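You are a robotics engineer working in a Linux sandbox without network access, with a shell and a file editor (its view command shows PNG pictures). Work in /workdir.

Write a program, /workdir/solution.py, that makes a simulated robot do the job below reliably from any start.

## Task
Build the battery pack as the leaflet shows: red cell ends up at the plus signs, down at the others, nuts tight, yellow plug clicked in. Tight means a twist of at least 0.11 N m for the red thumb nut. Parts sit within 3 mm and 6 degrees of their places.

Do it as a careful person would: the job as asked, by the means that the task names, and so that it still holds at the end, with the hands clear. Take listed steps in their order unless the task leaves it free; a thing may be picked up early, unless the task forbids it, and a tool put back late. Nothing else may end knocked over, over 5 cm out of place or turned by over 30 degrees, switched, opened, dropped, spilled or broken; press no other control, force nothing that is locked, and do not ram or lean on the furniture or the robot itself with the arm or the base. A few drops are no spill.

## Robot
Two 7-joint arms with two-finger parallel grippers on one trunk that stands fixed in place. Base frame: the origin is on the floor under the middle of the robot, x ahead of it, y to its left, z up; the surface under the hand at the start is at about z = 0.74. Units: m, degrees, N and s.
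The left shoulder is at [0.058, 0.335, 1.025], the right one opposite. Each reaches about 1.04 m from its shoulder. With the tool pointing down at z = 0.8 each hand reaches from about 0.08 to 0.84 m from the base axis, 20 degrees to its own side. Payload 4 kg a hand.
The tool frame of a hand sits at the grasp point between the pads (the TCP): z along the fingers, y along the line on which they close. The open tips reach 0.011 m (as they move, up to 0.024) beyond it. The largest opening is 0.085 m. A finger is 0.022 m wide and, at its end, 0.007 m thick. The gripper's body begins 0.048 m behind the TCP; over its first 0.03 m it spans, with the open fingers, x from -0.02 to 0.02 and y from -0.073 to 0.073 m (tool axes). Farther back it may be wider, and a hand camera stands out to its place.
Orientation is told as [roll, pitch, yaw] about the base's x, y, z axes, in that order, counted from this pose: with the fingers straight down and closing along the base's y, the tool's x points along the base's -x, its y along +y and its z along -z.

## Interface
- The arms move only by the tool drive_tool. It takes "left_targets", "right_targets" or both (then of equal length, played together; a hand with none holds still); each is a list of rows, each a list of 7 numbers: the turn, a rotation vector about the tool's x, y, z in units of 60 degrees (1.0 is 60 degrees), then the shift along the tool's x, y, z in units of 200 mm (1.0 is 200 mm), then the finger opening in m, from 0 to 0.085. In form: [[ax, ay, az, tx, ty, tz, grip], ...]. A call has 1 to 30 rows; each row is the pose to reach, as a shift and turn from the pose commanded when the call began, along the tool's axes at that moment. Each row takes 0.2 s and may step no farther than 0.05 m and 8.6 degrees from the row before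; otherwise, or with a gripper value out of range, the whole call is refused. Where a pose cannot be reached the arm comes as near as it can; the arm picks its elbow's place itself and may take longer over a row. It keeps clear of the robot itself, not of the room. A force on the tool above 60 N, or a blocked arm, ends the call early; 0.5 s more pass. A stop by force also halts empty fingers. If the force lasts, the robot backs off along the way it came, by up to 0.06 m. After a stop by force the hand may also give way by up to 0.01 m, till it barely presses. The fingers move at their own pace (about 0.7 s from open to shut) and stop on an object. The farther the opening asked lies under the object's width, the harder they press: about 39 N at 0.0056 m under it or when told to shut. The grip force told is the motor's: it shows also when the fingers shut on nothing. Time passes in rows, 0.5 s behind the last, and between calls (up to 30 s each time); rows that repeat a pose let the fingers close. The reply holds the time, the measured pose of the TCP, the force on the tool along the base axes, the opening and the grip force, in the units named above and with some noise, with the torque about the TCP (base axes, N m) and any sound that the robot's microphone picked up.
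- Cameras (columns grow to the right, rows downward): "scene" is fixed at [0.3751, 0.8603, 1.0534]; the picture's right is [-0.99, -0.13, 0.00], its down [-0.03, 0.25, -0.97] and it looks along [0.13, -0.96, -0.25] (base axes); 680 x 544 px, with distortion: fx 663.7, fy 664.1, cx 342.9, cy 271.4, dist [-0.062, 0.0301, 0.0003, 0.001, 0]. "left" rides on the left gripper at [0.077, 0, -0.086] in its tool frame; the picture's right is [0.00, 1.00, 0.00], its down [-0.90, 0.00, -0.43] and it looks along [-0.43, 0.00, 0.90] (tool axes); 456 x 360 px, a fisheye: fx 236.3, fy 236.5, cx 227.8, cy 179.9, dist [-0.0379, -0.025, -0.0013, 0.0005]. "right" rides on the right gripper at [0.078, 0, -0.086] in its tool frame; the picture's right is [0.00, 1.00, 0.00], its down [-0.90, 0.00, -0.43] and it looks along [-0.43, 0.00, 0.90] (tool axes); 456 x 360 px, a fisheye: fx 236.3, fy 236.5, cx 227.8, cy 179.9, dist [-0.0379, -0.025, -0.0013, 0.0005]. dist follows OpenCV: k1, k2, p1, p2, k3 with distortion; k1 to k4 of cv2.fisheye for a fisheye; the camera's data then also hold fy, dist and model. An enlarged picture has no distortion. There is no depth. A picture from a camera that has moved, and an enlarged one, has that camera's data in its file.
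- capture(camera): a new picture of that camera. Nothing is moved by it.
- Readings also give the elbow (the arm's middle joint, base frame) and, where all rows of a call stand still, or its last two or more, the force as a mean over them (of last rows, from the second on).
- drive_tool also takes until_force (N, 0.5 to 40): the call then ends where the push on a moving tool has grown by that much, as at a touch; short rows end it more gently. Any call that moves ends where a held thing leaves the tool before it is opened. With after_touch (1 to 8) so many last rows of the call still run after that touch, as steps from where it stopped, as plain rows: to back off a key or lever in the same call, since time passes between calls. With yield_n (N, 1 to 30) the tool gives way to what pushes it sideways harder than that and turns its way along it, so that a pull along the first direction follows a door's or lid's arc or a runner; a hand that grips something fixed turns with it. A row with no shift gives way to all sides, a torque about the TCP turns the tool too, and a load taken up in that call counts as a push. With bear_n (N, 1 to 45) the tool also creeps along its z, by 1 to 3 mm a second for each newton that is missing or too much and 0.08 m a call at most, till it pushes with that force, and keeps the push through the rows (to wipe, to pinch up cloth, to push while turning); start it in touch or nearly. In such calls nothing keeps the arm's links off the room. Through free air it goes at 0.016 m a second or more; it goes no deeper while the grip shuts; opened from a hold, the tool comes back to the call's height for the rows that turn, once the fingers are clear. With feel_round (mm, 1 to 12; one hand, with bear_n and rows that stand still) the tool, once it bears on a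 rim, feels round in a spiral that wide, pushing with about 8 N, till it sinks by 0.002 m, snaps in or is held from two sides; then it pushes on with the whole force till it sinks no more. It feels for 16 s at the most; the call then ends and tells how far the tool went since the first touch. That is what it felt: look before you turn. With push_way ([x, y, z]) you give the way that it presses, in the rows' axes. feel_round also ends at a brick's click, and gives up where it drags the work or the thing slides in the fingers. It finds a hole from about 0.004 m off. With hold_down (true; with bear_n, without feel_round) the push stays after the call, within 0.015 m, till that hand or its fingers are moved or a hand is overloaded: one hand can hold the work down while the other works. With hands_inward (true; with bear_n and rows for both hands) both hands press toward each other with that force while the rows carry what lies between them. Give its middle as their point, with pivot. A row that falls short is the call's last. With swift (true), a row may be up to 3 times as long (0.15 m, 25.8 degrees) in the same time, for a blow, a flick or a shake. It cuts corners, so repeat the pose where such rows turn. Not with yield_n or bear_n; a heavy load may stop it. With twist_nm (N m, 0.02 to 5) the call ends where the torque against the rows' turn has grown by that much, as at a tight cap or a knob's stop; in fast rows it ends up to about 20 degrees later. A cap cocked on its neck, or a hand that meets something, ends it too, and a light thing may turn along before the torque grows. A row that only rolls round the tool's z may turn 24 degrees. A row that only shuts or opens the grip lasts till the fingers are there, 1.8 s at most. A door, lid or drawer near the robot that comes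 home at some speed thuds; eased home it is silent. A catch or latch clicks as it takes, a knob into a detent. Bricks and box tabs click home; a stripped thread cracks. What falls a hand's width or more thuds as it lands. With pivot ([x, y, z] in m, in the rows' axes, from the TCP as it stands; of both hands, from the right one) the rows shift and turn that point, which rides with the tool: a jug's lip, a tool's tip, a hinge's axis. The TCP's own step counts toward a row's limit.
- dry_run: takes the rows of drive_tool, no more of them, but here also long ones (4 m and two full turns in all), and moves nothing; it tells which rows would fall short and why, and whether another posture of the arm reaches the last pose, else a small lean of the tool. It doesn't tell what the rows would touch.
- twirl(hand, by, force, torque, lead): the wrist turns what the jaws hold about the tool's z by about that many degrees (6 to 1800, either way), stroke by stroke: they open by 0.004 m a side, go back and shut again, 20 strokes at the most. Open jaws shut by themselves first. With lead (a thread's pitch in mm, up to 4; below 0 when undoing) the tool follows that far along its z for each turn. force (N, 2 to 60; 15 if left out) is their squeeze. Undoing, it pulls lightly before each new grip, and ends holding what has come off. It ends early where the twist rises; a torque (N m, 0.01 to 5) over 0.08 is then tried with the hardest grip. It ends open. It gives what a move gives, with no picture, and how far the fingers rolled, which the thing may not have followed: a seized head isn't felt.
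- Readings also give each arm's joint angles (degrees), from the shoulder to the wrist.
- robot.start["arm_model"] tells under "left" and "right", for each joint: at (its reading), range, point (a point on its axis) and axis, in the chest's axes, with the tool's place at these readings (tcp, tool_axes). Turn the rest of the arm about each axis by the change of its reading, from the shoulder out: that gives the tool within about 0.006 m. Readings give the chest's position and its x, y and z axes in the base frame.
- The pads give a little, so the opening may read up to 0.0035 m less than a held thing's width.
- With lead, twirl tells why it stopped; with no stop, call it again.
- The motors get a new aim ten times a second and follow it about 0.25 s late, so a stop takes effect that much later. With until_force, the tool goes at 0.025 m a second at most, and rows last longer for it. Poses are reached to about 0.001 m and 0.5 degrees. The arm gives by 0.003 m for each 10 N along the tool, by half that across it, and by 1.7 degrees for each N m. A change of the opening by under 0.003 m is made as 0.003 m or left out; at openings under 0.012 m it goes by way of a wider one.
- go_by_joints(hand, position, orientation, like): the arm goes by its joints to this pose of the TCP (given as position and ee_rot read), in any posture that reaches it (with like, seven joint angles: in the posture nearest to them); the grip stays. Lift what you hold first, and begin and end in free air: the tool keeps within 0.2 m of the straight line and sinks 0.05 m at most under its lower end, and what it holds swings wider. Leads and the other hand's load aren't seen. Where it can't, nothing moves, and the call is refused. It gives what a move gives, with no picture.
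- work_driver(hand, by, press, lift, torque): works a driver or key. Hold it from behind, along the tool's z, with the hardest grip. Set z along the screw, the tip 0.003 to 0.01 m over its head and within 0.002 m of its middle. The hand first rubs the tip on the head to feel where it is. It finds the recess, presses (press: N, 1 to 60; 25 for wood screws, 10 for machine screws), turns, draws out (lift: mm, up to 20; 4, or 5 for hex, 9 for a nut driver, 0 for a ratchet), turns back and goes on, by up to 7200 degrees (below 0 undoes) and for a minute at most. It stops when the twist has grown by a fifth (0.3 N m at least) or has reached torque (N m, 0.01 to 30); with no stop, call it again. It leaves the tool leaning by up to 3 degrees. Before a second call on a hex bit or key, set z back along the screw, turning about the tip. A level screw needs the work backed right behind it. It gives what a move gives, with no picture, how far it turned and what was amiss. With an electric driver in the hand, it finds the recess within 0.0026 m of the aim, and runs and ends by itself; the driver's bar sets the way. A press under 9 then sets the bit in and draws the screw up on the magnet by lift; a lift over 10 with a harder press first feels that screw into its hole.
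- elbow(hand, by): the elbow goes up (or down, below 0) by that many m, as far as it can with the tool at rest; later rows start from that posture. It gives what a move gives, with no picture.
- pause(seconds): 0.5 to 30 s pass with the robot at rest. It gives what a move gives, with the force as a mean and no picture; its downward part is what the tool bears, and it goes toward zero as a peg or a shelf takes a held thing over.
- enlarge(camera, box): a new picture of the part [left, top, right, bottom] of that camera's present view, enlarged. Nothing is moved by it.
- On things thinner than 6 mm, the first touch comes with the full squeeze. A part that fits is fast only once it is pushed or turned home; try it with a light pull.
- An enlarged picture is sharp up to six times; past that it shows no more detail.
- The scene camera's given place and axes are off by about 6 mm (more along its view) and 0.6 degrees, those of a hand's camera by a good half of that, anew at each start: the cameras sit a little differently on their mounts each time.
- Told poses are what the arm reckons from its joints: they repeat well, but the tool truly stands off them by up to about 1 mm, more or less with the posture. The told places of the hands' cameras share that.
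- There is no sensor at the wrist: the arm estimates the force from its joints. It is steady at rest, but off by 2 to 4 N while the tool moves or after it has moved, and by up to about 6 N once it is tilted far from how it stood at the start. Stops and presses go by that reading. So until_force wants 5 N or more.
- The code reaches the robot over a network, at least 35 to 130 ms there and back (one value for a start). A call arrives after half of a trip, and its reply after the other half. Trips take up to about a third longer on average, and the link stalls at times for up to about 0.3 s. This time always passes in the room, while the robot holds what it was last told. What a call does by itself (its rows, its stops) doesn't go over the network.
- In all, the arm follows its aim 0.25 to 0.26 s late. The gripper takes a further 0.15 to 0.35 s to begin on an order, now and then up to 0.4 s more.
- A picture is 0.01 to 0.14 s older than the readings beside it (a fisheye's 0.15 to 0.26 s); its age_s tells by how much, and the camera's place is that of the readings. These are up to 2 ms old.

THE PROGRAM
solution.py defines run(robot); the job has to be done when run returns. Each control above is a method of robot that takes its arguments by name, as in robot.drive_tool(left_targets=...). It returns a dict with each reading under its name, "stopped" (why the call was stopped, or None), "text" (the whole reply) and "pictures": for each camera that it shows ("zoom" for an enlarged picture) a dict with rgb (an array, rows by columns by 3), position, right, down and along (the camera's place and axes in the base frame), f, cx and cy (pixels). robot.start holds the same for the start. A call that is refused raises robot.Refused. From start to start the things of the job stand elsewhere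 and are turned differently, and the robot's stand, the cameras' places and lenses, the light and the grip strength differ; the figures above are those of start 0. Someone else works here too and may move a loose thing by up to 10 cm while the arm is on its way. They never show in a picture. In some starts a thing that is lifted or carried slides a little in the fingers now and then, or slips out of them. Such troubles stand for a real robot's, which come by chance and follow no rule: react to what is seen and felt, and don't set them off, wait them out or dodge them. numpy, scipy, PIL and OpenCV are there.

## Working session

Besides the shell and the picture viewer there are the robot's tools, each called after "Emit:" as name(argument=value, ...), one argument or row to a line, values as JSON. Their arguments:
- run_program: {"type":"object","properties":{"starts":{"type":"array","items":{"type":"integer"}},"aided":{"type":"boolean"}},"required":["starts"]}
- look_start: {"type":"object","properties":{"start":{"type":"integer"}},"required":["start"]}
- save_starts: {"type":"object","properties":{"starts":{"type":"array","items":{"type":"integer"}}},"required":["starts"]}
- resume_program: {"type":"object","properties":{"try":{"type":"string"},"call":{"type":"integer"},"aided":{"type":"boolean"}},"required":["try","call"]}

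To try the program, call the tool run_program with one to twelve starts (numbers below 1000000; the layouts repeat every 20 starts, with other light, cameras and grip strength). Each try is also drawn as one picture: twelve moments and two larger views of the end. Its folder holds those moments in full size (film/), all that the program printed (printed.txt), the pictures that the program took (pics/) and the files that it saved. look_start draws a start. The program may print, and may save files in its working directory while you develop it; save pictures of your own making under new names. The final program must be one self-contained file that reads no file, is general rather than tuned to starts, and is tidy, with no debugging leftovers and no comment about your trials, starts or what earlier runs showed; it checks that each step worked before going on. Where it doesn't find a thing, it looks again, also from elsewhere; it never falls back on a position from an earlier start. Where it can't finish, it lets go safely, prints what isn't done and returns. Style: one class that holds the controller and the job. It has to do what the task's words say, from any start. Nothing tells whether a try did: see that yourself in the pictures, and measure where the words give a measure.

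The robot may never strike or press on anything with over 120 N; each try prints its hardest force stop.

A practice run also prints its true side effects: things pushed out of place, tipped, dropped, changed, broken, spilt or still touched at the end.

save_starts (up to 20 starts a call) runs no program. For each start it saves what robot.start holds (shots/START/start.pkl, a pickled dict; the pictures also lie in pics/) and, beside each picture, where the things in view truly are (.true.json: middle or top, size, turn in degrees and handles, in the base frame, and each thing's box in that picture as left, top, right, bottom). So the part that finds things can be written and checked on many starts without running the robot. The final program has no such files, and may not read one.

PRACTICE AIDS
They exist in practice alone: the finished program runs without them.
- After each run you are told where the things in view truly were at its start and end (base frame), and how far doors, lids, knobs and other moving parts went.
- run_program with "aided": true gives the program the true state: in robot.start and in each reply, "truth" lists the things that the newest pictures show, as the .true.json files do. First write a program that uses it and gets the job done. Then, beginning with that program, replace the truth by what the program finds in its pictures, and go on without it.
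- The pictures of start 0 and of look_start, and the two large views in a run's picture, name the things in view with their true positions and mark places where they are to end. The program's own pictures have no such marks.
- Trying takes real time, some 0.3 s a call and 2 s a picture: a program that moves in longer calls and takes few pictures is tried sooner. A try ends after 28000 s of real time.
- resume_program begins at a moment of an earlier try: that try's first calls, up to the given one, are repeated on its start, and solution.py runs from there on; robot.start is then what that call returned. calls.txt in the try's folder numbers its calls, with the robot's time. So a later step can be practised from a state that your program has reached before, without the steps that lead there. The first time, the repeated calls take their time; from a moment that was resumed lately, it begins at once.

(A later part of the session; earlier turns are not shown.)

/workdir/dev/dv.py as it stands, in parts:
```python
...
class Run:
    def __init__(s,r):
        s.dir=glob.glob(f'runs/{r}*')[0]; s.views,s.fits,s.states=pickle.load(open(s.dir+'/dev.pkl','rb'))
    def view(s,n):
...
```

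View /workdir/runs/011_start109/film.png

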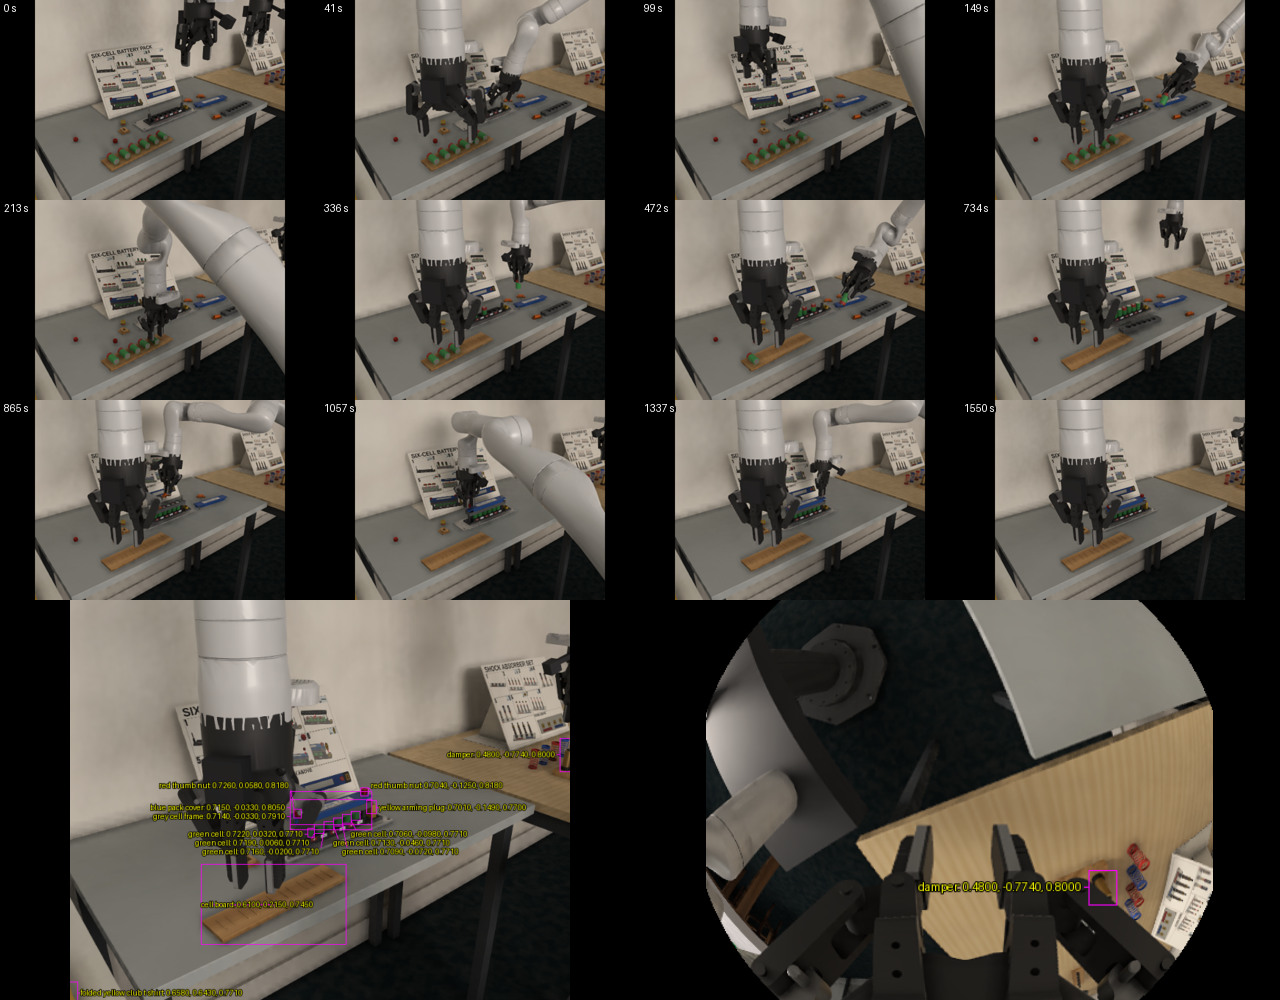

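```bash
cd /workdir && awk '/=== STEP frame/{f=1} /=== STEP link/{f=0} f' runs/011_start109/log.txt | cut -c1-260 | head -130
```

```text
=== STEP frame [0.00 0.00 44.00 | 0.0 0.0 0.0] after call 283 t 565 cpu 17
284 t570 travel<search<fetch r 21 [ 695.2 -323.9 1026.7] [1.7, 0.2, -89.9] F [-0.9, 0.2, 0.0] T [-0.07, -0.12, -0.24] o32.6 j4 38 j7 105 
   spot frame 285 ['[539.15 -319.84 742.07 | -0.0 -0.0 -96.4]']
286 t576 travel<examine<search<fetch r 13 [ 539.1 -352.6  946.3] [0.2, -0.2, -89.8] F [-1.0, 1.6, 1.7] T [0.0, 0.08, -0.12] o32.6 j4 90 j7 122 
   spot frame 287 ['[535.50 -325.46 742.07 | -0.0 -0.0 -96.4]']
   fit examine frame [288] x1 q 0.94 [529.50 -320.38 741.15 | 0.3 -0.2 -96.9] d [-4.38 -6.53 -0.92 | 0.3 0.1 -0.4]
PICK frame [529.50 -320.38 741.15 | 0.3 -0.2 -96.9] right cost 7.6 [27.71 0.00 28.27 | 0.0 8.0 0.0]
289 t580 travel<pick<fetch r 8 [ 526.  -348.6  819.3] [0.1, 7.9, -96.6] F [-1.1, 0.4, 1.2] T [-0.04, -0.17, -0.07] o46.2 j4 102 j7 133 
   fit pick frame [290, 291] x1 q 0.82 [529.87 -320.58 741.49 | -0.0 0.2 -96.8] d [0.16 0.39 0.34 | -0.4 -0.0 0.0]
292 t582 settle<close_on<pick<fetch r 3 [ 526.7 -348.8  789.9] [0.1, 7.9, -96.6] F [-1.9, -0.1, 1.8] T [-0.1, -0.28, -0.13] o46.2 j4 103 j7 136 
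   settled 0.73 mm 0.26 deg
293 t584 close_on<pick<fetch r 6 [ 526.8 -348.   769.9] [0.1, 7.9, -96.6] F [-0.2, 0.7, 1.0] T [-0.24, -0.1, -0.2] o46.2 j4 104 j7 138 
294 t585 set_fingers<take_hold<close_on<pic r 1 [ 526.7 -348.   769.6] [0.1, 7.9, -97.0] F [0.1, 0.6, 0.6] T [-0.07, -0.11, -0.2] o35.9 j4 104 j7 137 
295 t587 pick<fetch r 3 [ 526.3 -348.   795.1] [0.1, 7.9, -97.0] F [-0.6, 0.8, -0.6] T [-0.26, -0.29, -0.35] o35.9 j4 103 j7 135 
296 t591 travel<locate<line_up r 21 [667.8   9.9 906.4] [3.7, 2.8, -96.3] F [-1.8, 0.2, -1.0] T [-0.2, -0.41, -0.29] o35.9 j4 38 j7 71 
298 t595 travel<locate<line_up r 16 [ 652.4 -169.7  908.5] [0.0, 0.1, -96.4] F [-1.0, 1.1, -0.3] T [-0.24, -0.13, -0.29] o35.9 j4 60 j7 93 
   fit locate feat [297, 299] x1 q 0.48 [713.15 -33.34 742.00 | -0.0 -0.0 -96.5] d [-0.17 -0.16 0.00 | -0.0 -0.0 -0.1]
   fit measure_held frame [300, 301] x1 q 0.92 [654.69 -147.05 874.93 | -8.2 -7.3 -96.0] d [0.55 -0.25 -1.85 | -0.0 -1.9 0.2]
   held [-22.70 -0.25 -33.61 | -0.0 -9.9 0.2]
302 t599 travel<line_up r 15 [710.9 -61.5 865.8] [0.0, 9.8, -96.7] F [-0.3, -0.1, 1.0] T [-0.16, 0.01, -0.15] o35.9 j4 40 j7 81 
303 t600 line_up r 2 [710.2 -61.3 858.7] [0.0, 9.8, -96.7] F [-0.8, -0.7, 2.6] T [0.08, -0.33, -0.1] o35.9 j4 40 j7 82 
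304 t601 settle<line_up r 2 [710.6 -61.7 857. ] [0.0, 9.8, -96.7] F [0.2, 0.1, 2.5] T [-0.01, -0.03, -0.11] o35.9 j4 41 j7 82 
   settled 0.67 mm 0.08 deg
305 t604 push_home r 15 [710.7 -61.4 840.7] [0.3, 10.0, -96.6] F [-0.6, -0.2, 1.1] T [-0.24, -0.12, -0.17] o35.9 j4 43 j7 83 ["stopped in row 10 (right hand): the force on the tool changed by as much as was asked; the commanded pose now lies on the row's line,
306 t608 push_home r 15 [711.3 -61.3 840.6] [0.2, 10.2, -96.6] F [-3.0, -0.8, 14.2] T [-0.36, -0.14, -0.05] o35.9 j4 42 j7 83 
307 t611 push_home r 15 [712.  -60.9 840.3] [0.6, 10.2, -96.5] F [-3.9, -2.2, 20.9] T [-0.06, -0.02, -0.19] o35.9 j4 43 j7 83 
308 t613 push_home r 7 [710.7 -61.7 840.2] [-0.1, 9.8, -96.8] F [0.4, 0.2, -0.3] T [-0.21, -0.07, -0.3] o35.9 j4 42 j7 82 
   short 24.95 snapped False
PRINT Trouble: the frame doesn't go into its seat.
309 t617 travel<locate<line_up r 15 [666.5  10.3 906.6] [3.6, 2.8, -96.4] F [-1.3, -0.2, -1.3] T [-0.05, -0.25, -0.13] o35.9 j4 39 j7 70 
311 t621 travel<locate<line_up r 16 [ 651.3 -169.2  908.6] [0.2, 0.0, -96.4] F [-0.9, 0.4, -0.8] T [-0.09, -0.22, -0.07] o35.9 j4 61 j7 92 
   fit locate feat [310, 312] x1 q 0.52 [713.43 -32.81 742.00 | -0.0 -0.0 -96.4] d [-0.56 0.22 0.00 | -0.0 -0.0 0.1]
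   fit measure_held frame [313, 314] x1 q 0.87 [653.80 -149.01 868.82 | -15.8 -14.4 -95.5] d [1.27 0.34 -6.49 | -0.0 -9.1 -0.2]
   held [-20.34 0.10 -39.78 | -0.0 -18.9 -0.1]
315 t625 travel<line_up r 15 [709.9 -65.  868. ] [0.2, 18.8, -96.1] F [-1.2, -0.4, 0.8] T [-0.11, -0.2, -0.17] o35.9 j4 49 j7 90 
316 t626 line_up r 2 [709.2 -64.4 860.7] [0.2, 18.8, -96.2] F [0.1, -0.7, 1.3] T [-0.22, -0.03, -0.13] o35.9 j4 50 j7 91 
317 t627 settle<line_up r 2 [709.9 -64.6 858.7] [-0.2, 19.1, -96.3] F [-1.7, -0.2, 0.6] T [-0.16, -0.3, -0.23] o35.9 j4 49 j7 91 
   settled 0.24 mm 0.29 deg
318 t629 push_home r 15 [710.6 -64.5 842.7] [0.1, 19.1, -96.4] F [-0.4, -0.2, 2.1] T [-0.06, -0.24, -0.14] o35.9 j4 51 j7 92 ["stopped in row 10 (right hand): the force on the tool changed by as much as was asked; the commanded pose now lies on the row's line,
319 t633 push_home r 15 [710.9 -64.5 842.6] [0.5, 19.2, -96.2] F [-1.8, -1.8, 13.5] T [-0.2, -0.15, -0.14] o35.9 j4 51 j7 92 
320 t636 push_home r 15 [711.3 -64.7 842.1] [0.6, 19.6, -96.2] F [-5.4, -3.8, 21.0] T [0.16, 0.12, -0.32] o35.9 j4 51 j7 92 
321 t638 push_home r 7 [710.6 -64.3 843.2] [0.1, 19.0, -96.6] F [0.5, 0.4, 0.5] T [-0.14, 0.05, -0.41] o35.9 j4 51 j7 91 
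   short 26.21 snapped False
PRINT Trouble: the frame doesn't go into its seat.
322 t644 travel<free_spot<set_aside<recover r 27 [ 630.2  -30.6 1026.1] [1.6, -2.7, 0.1] F [-0.3, 0.2, 0.2] T [-0.21, -0.09, -0.13] o35.9 j4 37 j7 162 
324 t650 travel<put_down<set_aside<recover r 22 [ 597.2 -222.1  844.4] [-0.1, -0.1, -96.0] F [-0.9, -1.2, -0.5] T [0.11, -0.03, -0.03] o35.9 j4 82 j7 101 
325 t653 put_down<set_aside<recover r 9 [ 597.4 -221.8  809.1] [-0.1, 0.2, -96.1] F [-1.2, -0.9, 3.0] T [0.21, -0.3, 0.01] o35.9 j4 84 j7 103 
326 t654 set_fingers<let_go<put_down<set_as r 1 [ 596.9 -221.8  808.8] [-0.1, 0.2, -96.0] F [-0.1, 0.7, 2.2] T [-0.08, -0.03, -0.05] o46.2 j4 84 j7 103 
327 t655 put_down<set_aside<recover r 2 [ 596.8 -222.   838.9] [0.0, 0.1, -96.0] F [-1.9, 0.3, -0.1] T [-0.02, -0.33, -0.24] o46.2 j4 83 j7 102 
328 t659 travel<search<fetch r 16 [ 695.7 -323.4 1025.5] [1.6, -0.2, -89.9] F [-1.5, -0.2, 0.7] T [0.01, -0.18, -0.27] o46.2 j4 37 j7 103 
   spot frame 329 ['[606.92 -203.06 742.05 | -0.0 -0.0 -96.4]']
330 t665 travel<examine<search<fetch r 14 [ 606.2 -235.2  945.5] [0.0, 0.0, -90.0] F [-1.3, -0.3, -0.7] T [0.11, -0.2, -0.17] o46.2 j4 73 j7 104 
   spot frame 331 ['[604.27 -199.74 742.05 | -0.0 -0.0 -96.4]']
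   fit examine frame [332] x1 q 0.95 [598.32 -202.51 741.43 | 0.1 0.1 -96.7] d [3.41 -5.61 -0.62 | 0.0 0.1 -0.3]
PICK frame [598.32 -202.51 741.43 | 0.1 0.1 -96.7] right cost 7.6 [27.71 0.00 28.27 | 0.0 8.0 0.0]
333 t670 travel<pick<fetch r 8 [ 595.4 -229.8  819.8] [0.2, 7.9, -96.6] F [-1.4, 0.1, 0.4] T [0.02, -0.3, -0.23] o46.2 j4 87 j7 111 
   fit pick frame [334, 335] x1 q 0.85 [598.66 -202.67 741.73 | 0.0 0.1 -96.6] d [0.11 0.36 0.30 | -0.1 -0.0 0.0]
336 t671 settle<close_on<pick<fetch r 3 [ 595.7 -230.2  790.7] [-0.1, 7.9, -96.6] F [-0.2, 1.3, 0.7] T [-0.49, -0.14, -0.21] o46.2 j4 88 j7 113 
   settled 0.73 mm 0.14 deg
337 t673 close_on<pick<fetch r 6 [ 595.4 -230.2  769.9] [-0.1, 7.9, -96.6] F [-0.7, 0.4, 1.6] T [-0.15, -0.18, -0.09] o46.2 j4 88 j7 114 
338 t675 set_fingers<take_hold<close_on<pic r 1 [ 595.3 -230.2  770.1] [0.0, 7.9, -96.6] F [-0.8, 0.5, 1.7] T [-0.13, -0.23, -0.08] o35.9 j4 89 j7 114 
339 t676 pick<fetch r 3 [ 595.5 -230.2  795.2] [0.0, 7.8, -96.6] F [-1.1, 0.3, -1.9] T [-0.22, -0.21, -0.32] o35.9 j4 88 j7 113 
340 t680 travel<locate<line_up r 18 [667.9  10.5 906.7] [3.7, 2.8, -96.2] F [-1.6, -0.9, 0.4] T [-0.01, -0.21, -0.16] o35.9 j4 38 j7 69 
342 t684 travel<locate<line_up r 16 [ 652.7 -169.6  908.7] [0.1, -0.1, -96.4] F [-0.8, 1.0, -0.5] T [-0.36, -0.16, -0.22] o35.9 j4 60 j7 90 
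   fit locate feat [341, 343] x1 q 0.58 [713.39 -32.74 742.00 | -0.0 -0.0 -96.5] d [-0.06 -0.05 0.00 | -0.0 -0.0 -0.1]
   fit measure_held frame [344, 345] x1 q 0.90 [655.36 -146.21 876.61 | -6.5 -5.9 -96.3] d [-0.12 -0.02 -0.18 | -0.1 0.3 -0.0]
   held [-23.60 -0.02 -32.05 | -0.1 -7.7 -0.1]
346 t688 travel<line_up r 15 [710.7 -61.1 879.9] [-0.1, 7.8, -96.5] F [0.4, 0.2, 1.8] T [-0.14, -0.02, -0.14] o0.0 j4 35 j7 77 ['heard: thud', 'stopped in row 12 (right hand): the held thing left the tool; the commanded pose is now the measured one']
PRINT Trouble: the frame slipped out of the right hand.
347 t690 travel<look_over_seat<retake r 7 [707.1 -82.3 905. ] [3.4, 1.2, -90.0] F [-1.1, 1.1, -0.3] T [-0.15, -0.13, -0.19] o0.0 j4 37 j7 83 
   fit find_at_seat frame [348, 349] x11 q 0.58 [712.58 -33.23 777.44 | -4.7 7.0 -96.5] d [0.59 -0.75 -8.56 | -7.4 1.1 -0.2]
   seated False
350 t693 travel<retake r 8 [712.2 -35.5 850.8] [0.2, 7.9, -96.3] F [0.0, -0.7, 2.2] T [-0.08, -0.12, -0.08] o45.9 j4 34 j7 75 
351 t694 settle<close_on<retake r 3 [712.1 -35.8 825.2] [0.2, 7.9, -96.3] F [-1.1, -0.5, 1.6] T [-0.02, -0.32, -0.08] o45.9 j4 36 j7 76 
   settled 0.55 mm 0.26 deg
352 t696 close_on<retake r 5 [711.6 -35.5 804.5] [-0.2, 8.2, -96.4] F [-1.5, 0.0, 1.0] T [0.06, -0.26, 0.15] o45.9 j4 37 j7 77 
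353 t698 set_fingers<take_hold<close_on<ret r 1 [712.7 -36.  806.2] [0.0, 8.3, -96.3] F [1.0, -0.4, 0.9] T [-0.08, -0.22, -0.05] o21.8 j4 37 j7 77 
354 t699 set_fingers<take_hold<close_on<ret r 1 [712.2 -35.5 805.9] [-0.1, 8.3, -96.3] F [-1.1, -0.1, 0.8] T [-0.05, -0.28, -0.08] o45.9 j4 37 j7 77 
355 t700 take_hold<close_on<retake r 2 [711.2 -41.4 844.9] [0.0, 8.3, -96.3] F [-0.6, 1.2, 0.2] T [-0.24, -0.32, 0.03] o45.9 j4 36 j7 76 
PRINT Trouble: the right hand missed the frame.
356 t702 travel<look_over_seat<retake r 8 [706.8 -82.4 904.7] [3.1, 1.3, -90.1] F [-0.2, 0.6, 0.5] T [-0.08, -0.16, -0.2] o45.9 j4 37 j7 83 
   fit find_at_seat frame [357, 358] x11 q 0.53 [712.83 -33.42 777.78 | -5.6 3.7 -97.0] d [0.76 -0.49 -8.22 | -5.7 -1.5 -0.6]
   seated False
359 t705 travel<retake r 8 [712.5 -35.9 851.3] [-0.1, 7.9, -96.7] F [-1.0, -0.4, 0.8] T [-0.2, 0.01, -0.24] o45.9 j4 33 j7 74 
360 t706 settle<close_on<retake r 3 [712.3 -36.1 825.7] [-0.1, 7.9, -96.7] F [0.2, -0.8, 0.8] T [0.04, 0.02, 0.06] o45.9 j4 35 j7 75 
   settled 0.41 mm 0.25 deg
361 t708 close_on<retake r 5 [712.2 -36.2 805.8] [-0.2, 7.9, -96.7] F [0.7, -0.1, 1.2] T [-0.09, -0.02, 0.04] o45.9 j4 37 j7 77 
362 t710 set_fingers<take_hold<close_on<ret r 1 [712.6 -36.4 806.3] [-0.1, 8.0, -96.7] F [0.5, -0.3, 1.2] T [-0.05, -0.05, 0.0] o22.6 j4 37 j7 77 
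363 t711 set_fingers<take_hold<close_on<ret r 1 [712.6 -36.4 806.2] [-0.1, 8.0, -96.7] F [0.5, -0.3, 1.1] T [-0.05, -0.05, -0.01] o45.9 j4 37 j7 77 
364 t712 take_hold<close_on<retake r 2 [711.7 -41.7 845.9] [-0.1, 8.0, -96.7] F [-0.8, 0.5, -0.9] T [-0.05, -0.23, -0.18] o45.9 j4 35 j7 76 
PRINT Trouble: the right hand missed the frame.
365 t714 travel<look_over_seat<retake r 8 [707.  -82.5 904.9] [3.4, 1.2, -89.9] F [-0.2, 0.7, 0.0] T [-0.2, -0.01, -0.1] o45.9 j4 38 j7 83 
   fit find_at_seat frame [366, 367] x11 q 0.45 [713.92 -33.62 779.19 | -4.0 -0.2 -97.0] d [0.83 0.62 -6.82 | -2.2 -2.7 -0.5]
   seated False
368 t720 travel<look_over_seat<retake r 20 [669.3 -57.9 886.4] [0.1, -0.1, -149.8] F [-0.7, 0.3, -0.1] T [-0.09, -0.27, 0.05] o45.9 j4 42 j7 25 
   fit find_at_seat frame [369, 370] x11 q 0.49 [715.44 -33.69 781.35 | 4.1 -5.4 -96.9] d [0.73 2.14 -4.65 | 6.0 -0.4 -0.5]
   seated False
371 t728 travel<look_over_seat<retake r 30 [743.  -63.6 890.1] [7.8, -6.4, -30.2] F [-1.4, -0.8, -0.6] T [0.18, -0.38, -0.1] o45.9 j4 37 j7 139 
   fit find_at_seat frame [372, 373] x11 q 0.49 [716.47 -33.53 784.26 | 4.3 -5.2 -97.0] d [0.45 3.15 -1.74 | 5.9 -0.2 -0.6]
   seated False
374 t734 travel<search<fetch r 23 [ 695.2 -323.2 1026.1] [1.7, 0.0, -89.9] F [-1.0, -0.1, 0.0] T [-0.23, -0.25, -0.26] o45.9 j4 38 j7 104 
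   spot frame 375 ['[1026.39 -307.77 742.07 | -0.0 0.0 -12.5]']
376 t742 travel<examine<search<fetch r 22 [ 915.  -339.3  912.7] [33.0, -0.2, -90.1] F [-1.0, 0.9, 1.0] T [-0.45, -0.24, -0.39] o45.9 j4 36 j7 108 
   spot frame 377 ['[1022.39 -316.37 742.08 | -0.0 0.0 -8.5]']
   fit examine frame [378] x7 q 0.24 [1022.18 -320.20 741.76 | -24.1 5.6 -13.2] d [0.35 -3.81 -0.32 | -24.3 3.8 -4.9]
379 t751 travel<search<fetch r 23 [ 675.2 -100.6 1024.8] [4.7, 1.9, -89.9] F [-1.7, 1.1, 0.4] T [-0.36, -0.2, -0.09] o45.9 j4 37 j7 85 
   spot frame 380 ['[624.87 -14.65 742.00 | -0.0 0.0 79.5]']
381 t755 travel<examine<search<fetch r 13 [624. -47. 946.] [0.1, -0.1, -90.0] F [0.1, 0.6, 1.6] T [-0.18, -0.07, -0.11] o45.9 j4 50 j7 84 
   spot frame 382 ['[625.88 -5.70 742.00 | -0.0 0.0 79.5]']
   fit examine frame [383] x7 q 0.87 [615.32 -14.24 745.18 | 1.8 -1.6 79.3] d [-10.32 8.83 3.18 | 0.3 -2.2 -0.2]
PICK frame [615.32 -14.24 745.18 | 1.8 -1.6 79.3] right cost 7.6 [-27.71 0.00 28.27 | -12.6 0.0 179.6]
384 t761 travel<pick<fetch r 9 [610.2 -41.2 823.7] [-0.2, 8.1, -100.8] F [-0.3, -0.1, 0.2] T [-0.08, -0.2, -0.29] o45.9 j4 71 j7 86 
   fit pick frame [385, 386] x1 q 0.85 [615.92 -14.31 745.82 | 2.0 -1.8 79.4] d [0.07 -0.60 0.64 | 0.0 -0.2 0.1]
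387 t762 settle<close_on<pick<fetch r 3 [610.6 -41.6 794.4] [0.2, 7.9, -100.7] F [-0.8, -0.1, 1.0] T [0.01, -0.19, -0.18] o45.9 j4 73 j7 87 
   settled 0.39 mm 0.26 deg
388 t764 close_on<pick<fetch r 6 [610.5 -41.9 773.5] [0.1, 7.9, -100.7] F [-0.7, 0.5, 2.9] T [-0.16, -0.02, 0.09] o45.9 j4 73 j7 88 
389 t766 set_fingers<take_hold<close_on<pic r 1 [610.8 -41.6 773.9] [0.2, 7.9, -100.7] F [-1.4, 0.0, 1.1] T [-0.12, -0.16, -0.04] o35.9 j4 73 j7 88 
390 t768 pick<fetch r 3 [611.5 -40.3 799.7] [0.2, 7.9, -100.7] F [-0.7, -0.8, -1.4] T [-0.09, -0.22, -0.35] o35.9 j4 72 j7 87 
391 t771 travel<locate<line_up r 14 [667.3   9.  905.2] [3.5, 2.7, -96.2] F [-1.2, -0.2, 0.3] T [-0.03, -0.38, -0.19] o35.9 j4 38 j7 70 
393 t775 travel<locate<line_up r 16 [ 652.  -169.1  908. ] [0.0, 0.0, -96.6] F [-1.2, -1.0, 0.6] T [0.07, -0.29, -0.14] o35.9 j4 60 j7 92 
   fit locate feat [392, 394] x1 q 0.52 [713.41 -32.81 742.00 | -0.0 -0.0 -96.4] d [0.06 0.03 0.00 | -0.0 -0.0 0.1]
   fit measure_held frame [395, 396] x1 q 0.91 [654.88 -145.63 876.56 | -3.8 4.5 83.4] d [0.08 -0.17 0.43 | 0.2 -2.6 0.1]
   held [-23.64 0.17 -31.44 | 8.5 -0.2 -179.7]
397 t779 travel<line_up r 15 [710.3 -59.4 865.5] [0.0, 5.2, -96.3] F [-1.9, -0.1, 1.0] T [0.05, -0.32, -0.23] o35.9 j4 33 j7 77 
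398 t780 line_up r 2 [709.5 -58.2 858.7] [0.3, 5.7, -96.2] F [-0.6, -0.9, -0.1] T [0.01, -0.09, -0.18] o35.9 j4 36 j7 78 
399 t781 settle<line_up r 2 [710.1 -58.4 856.3] [0.3, 5.6, -96.3] F [-0.7, 0.5, 0.4] T [-0.2, -0.06, 0.0] o35.9 j4 36 j7 78 
   settled 0.74 mm 0.31 deg
400 t783 push_home r 15 [710.9 -58.7 840.8] [0.4, 5.3, -96.6] F [-1.2, -1.4, 3.3] T [0.12, -0.33, 0.01] o35.9 j4 37 j7 78 ["stopped in row 9 (right hand): the force on the tool changed by as much as was asked; the commanded pose now lies on the row's line, as 
401 t787 push_home r 15 [710.9 -58.6 814.9] [0.3, 5.1, -96.8] F [-3.1, -2.3, 14.2] T [-0.33, 0.24, 0.1] o35.9 j4 38 j7 78 
   short -0.31 snapped False
```

```bash
cd /workdir && sed -i "s/glob.glob(f'runs\/{r}\*')\[0\]/glob.glob('runs\/'+r.replace(':','_start')+('' if ':' in r else '*'))[0]/" dev/dv.py && grep -n "s.dir=" dev/dv.py && python3 dev/dv.py 011:109 297 299 300 301 310 312 313 314 348 349 357 358; awk '/=== STEP frame/{f=1} /=== STEP link/{f=0} f' runs/011_start106/log.txt | cut -c1-230 | tail -32
```

```text
9:        s.dir=glob.glob('runs/'+r.replace(':','_start')+('' if ':' in r else '*'))[0]; s.views,s.fits,s.states=pickle.load(open(s.dir+'/dev.pkl','rb'))
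281 t519 travel<locate<line_up r 15 [534.5  98.6 910. ] [0.0, 0.2, -83.6] F [-0.8, 0.5, -1.5] T [-0.06, -0.06, 0.0] o36.0 j4 51 j7 75 
283 t522 travel<locate<line_up r 12 [554.3 -84.3 909.5] [0.0, 0.2, -83.6] F [-1.9, -0.8, -2.0] T [0.03, -0.14, -0.12] o36.0 j4 77 j7 100 
   fit locate feat [282, 284] x1 q 0.72 [583.48 60.93 739.70 | 0.0 0.0 -83.7] d [-0.01 -0.30 0.00 | -0.0 -0.0 -0.1]
   fit measure_held frame [285, 286] x1 q 0.86 [553.83 -83.62 882.19 | 0.2 0.1 -83.8] d [-0.63 -0.39 -0.35 | 0.1 -0.1 -0.2]
   held [-0.63 -0.39 -27.31 | 0.1 -0.1 -0.2]
287 t525 travel<line_up r 11 [584.2  60.  861.4] [0.0, 0.2, -83.6] F [0.6, 1.3, -2.2] T [-0.17, 0.16, -0.14] o36.0 j4 51 j7 81 
288 t526 line_up r 2 [584.6  59.7 854.2] [0.0, 0.2, -83.6] F [-1.2, 0.1, -1.3] T [-0.11, -0.02, -0.06] o36.0 j4 51 j7 81 
289 t527 settle<line_up r 2 [584.6  59.9 853. ] [0.0, 0.2, -83.6] F [-0.8, 0.3, -1.7] T [-0.15, 0.02, -0.06] o36.0 j4 52 j7 81 
290 t528 settle<line_up r 2 [583.7  60.7 852.5] [0.0, 0.2, -83.6] F [-0.9, 0.7, -1.4] T [-0.19, 0.01, -0.09] o36.0 j4 52 j7 81 
   settled 0.48 mm 0.16 deg
291 t530 push_home r 15 [583.8  60.1 836.6] [-0.1, 0.0, -83.7] F [-1.2, 0.6, -0.6] T [-0.19, 0.01, -0.03] o36.0 j4 52 j7 81 ["stopped in row 9 (right hand): the force on the tool changed by as much as was asked; the commanded pose
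292 t534 push_home r 15 [583.9  60.5 836.5] [0.0, 0.2, -83.7] F [-5.1, -1.6, 14.5] T [-0.35, 0.17, -0.13] o36.0 j4 53 j7 81 
293 t537 push_home r 15 [584.   60.7 836.6] [0.0, 0.4, -83.6] F [-8.0, -2.9, 21.4] T [-0.27, 0.28, -0.08] o36.0 j4 52 j7 81 
294 t539 push_home r 6 [583.8  60.5 838.9] [-0.1, -0.1, -83.6] F [-1.8, 1.5, -1.8] T [-0.29, -0.08, 0.03] o36.0 j4 52 j7 81 
   short 27.88 snapped False
PRINT Trouble: the frame doesn't go into its seat.
295 t541 travel<locate<line_up r 8 [534.5  99.1 909.9] [0.0, -0.1, -83.7] F [-0.2, 1.7, -1.0] T [-0.16, 0.1, -0.02] o36.0 j4 51 j7 75 
297 t544 travel<locate<line_up r 12 [553.4 -84.1 909.1] [0.0, -0.1, -83.7] F [-0.2, 0.9, -2.8] T [-0.23, 0.09, -0.02] o36.0 j4 77 j7 98 
   fit locate feat [296, 298] x1 q 0.78 [583.64 60.98 739.70 | 0.0 0.0 -83.7] d [-0.03 0.16 0.00 | -0.0 0.0 0.0]
   fit measure_held frame [299, 300] x1 q 0.86 [553.15 -83.74 882.01 | -0.4 -0.4 -83.8] d [0.19 0.19 0.23 | -0.1 -0.3 0.0]
   held [-0.44 -0.21 -27.09 | 0.0 -0.4 -0.1]
301 t548 travel<line_up r 11 [583.9  60.5 861.3] [0.0, 0.4, -83.6] F [-1.9, 0.8, -1.6] T [-0.09, -0.22, 0.01] o36.0 j4 51 j7 80 
302 t549 line_up r 2 [583.9  60.2 853.9] [-0.1, 0.4, -83.6] F [-0.8, 1.5, -1.7] T [-0.15, -0.04, 0.05] o36.0 j4 52 j7 80 
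303 t550 settle<line_up r 2 [584.1  60.3 852.4] [-0.1, 0.4, -83.6] F [-0.6, 1.4, -2.2] T [-0.1, -0.02, 0.06] o36.0 j4 52 j7 81 
   settled 0.22 mm 0.09 deg
304 t552 push_home r 15 [583.6  60.4 835.9] [-0.1, 0.4, -83.7] F [-0.9, 1.1, -2.3] T [-0.16, 0.06, -0.06] o36.0 j4 53 j7 81 ["stopped in row 9 (right hand): the force on the tool changed by as much as was asked; the commanded pose
305 t556 push_home r 15 [583.7  61.1 810.6] [-0.1, 0.6, -83.6] F [-8.0, -0.9, 15.3] T [-0.32, 0.08, -0.19] o36.0 j4 54 j7 82 
   short -0.18 snapped False
306 t557 set_fingers<let_go r 1 [584.2  61.5 810.6] [0.0, 0.5, -83.7] F [-1.1, 2.0, -1.4] T [-0.2, -0.09, -0.09] o46.5 j4 54 j7 82 
307 t560  r 8 [584.3  60.6 845.1] [0.0, 0.5, -83.7] F [-1.3, 0.5, -2.3] T [-0.13, -0.22, 0.03] o46.5 j4 52 j7 80 
   fit find_at_seat frame [308, 309] x1 q 0.94 [583.64 61.73 783.52 | -0.0 -0.2 -83.7] d [-0.76 0.08 -0.18 | 0.1 -0.2 -0.0]
   seated True
```

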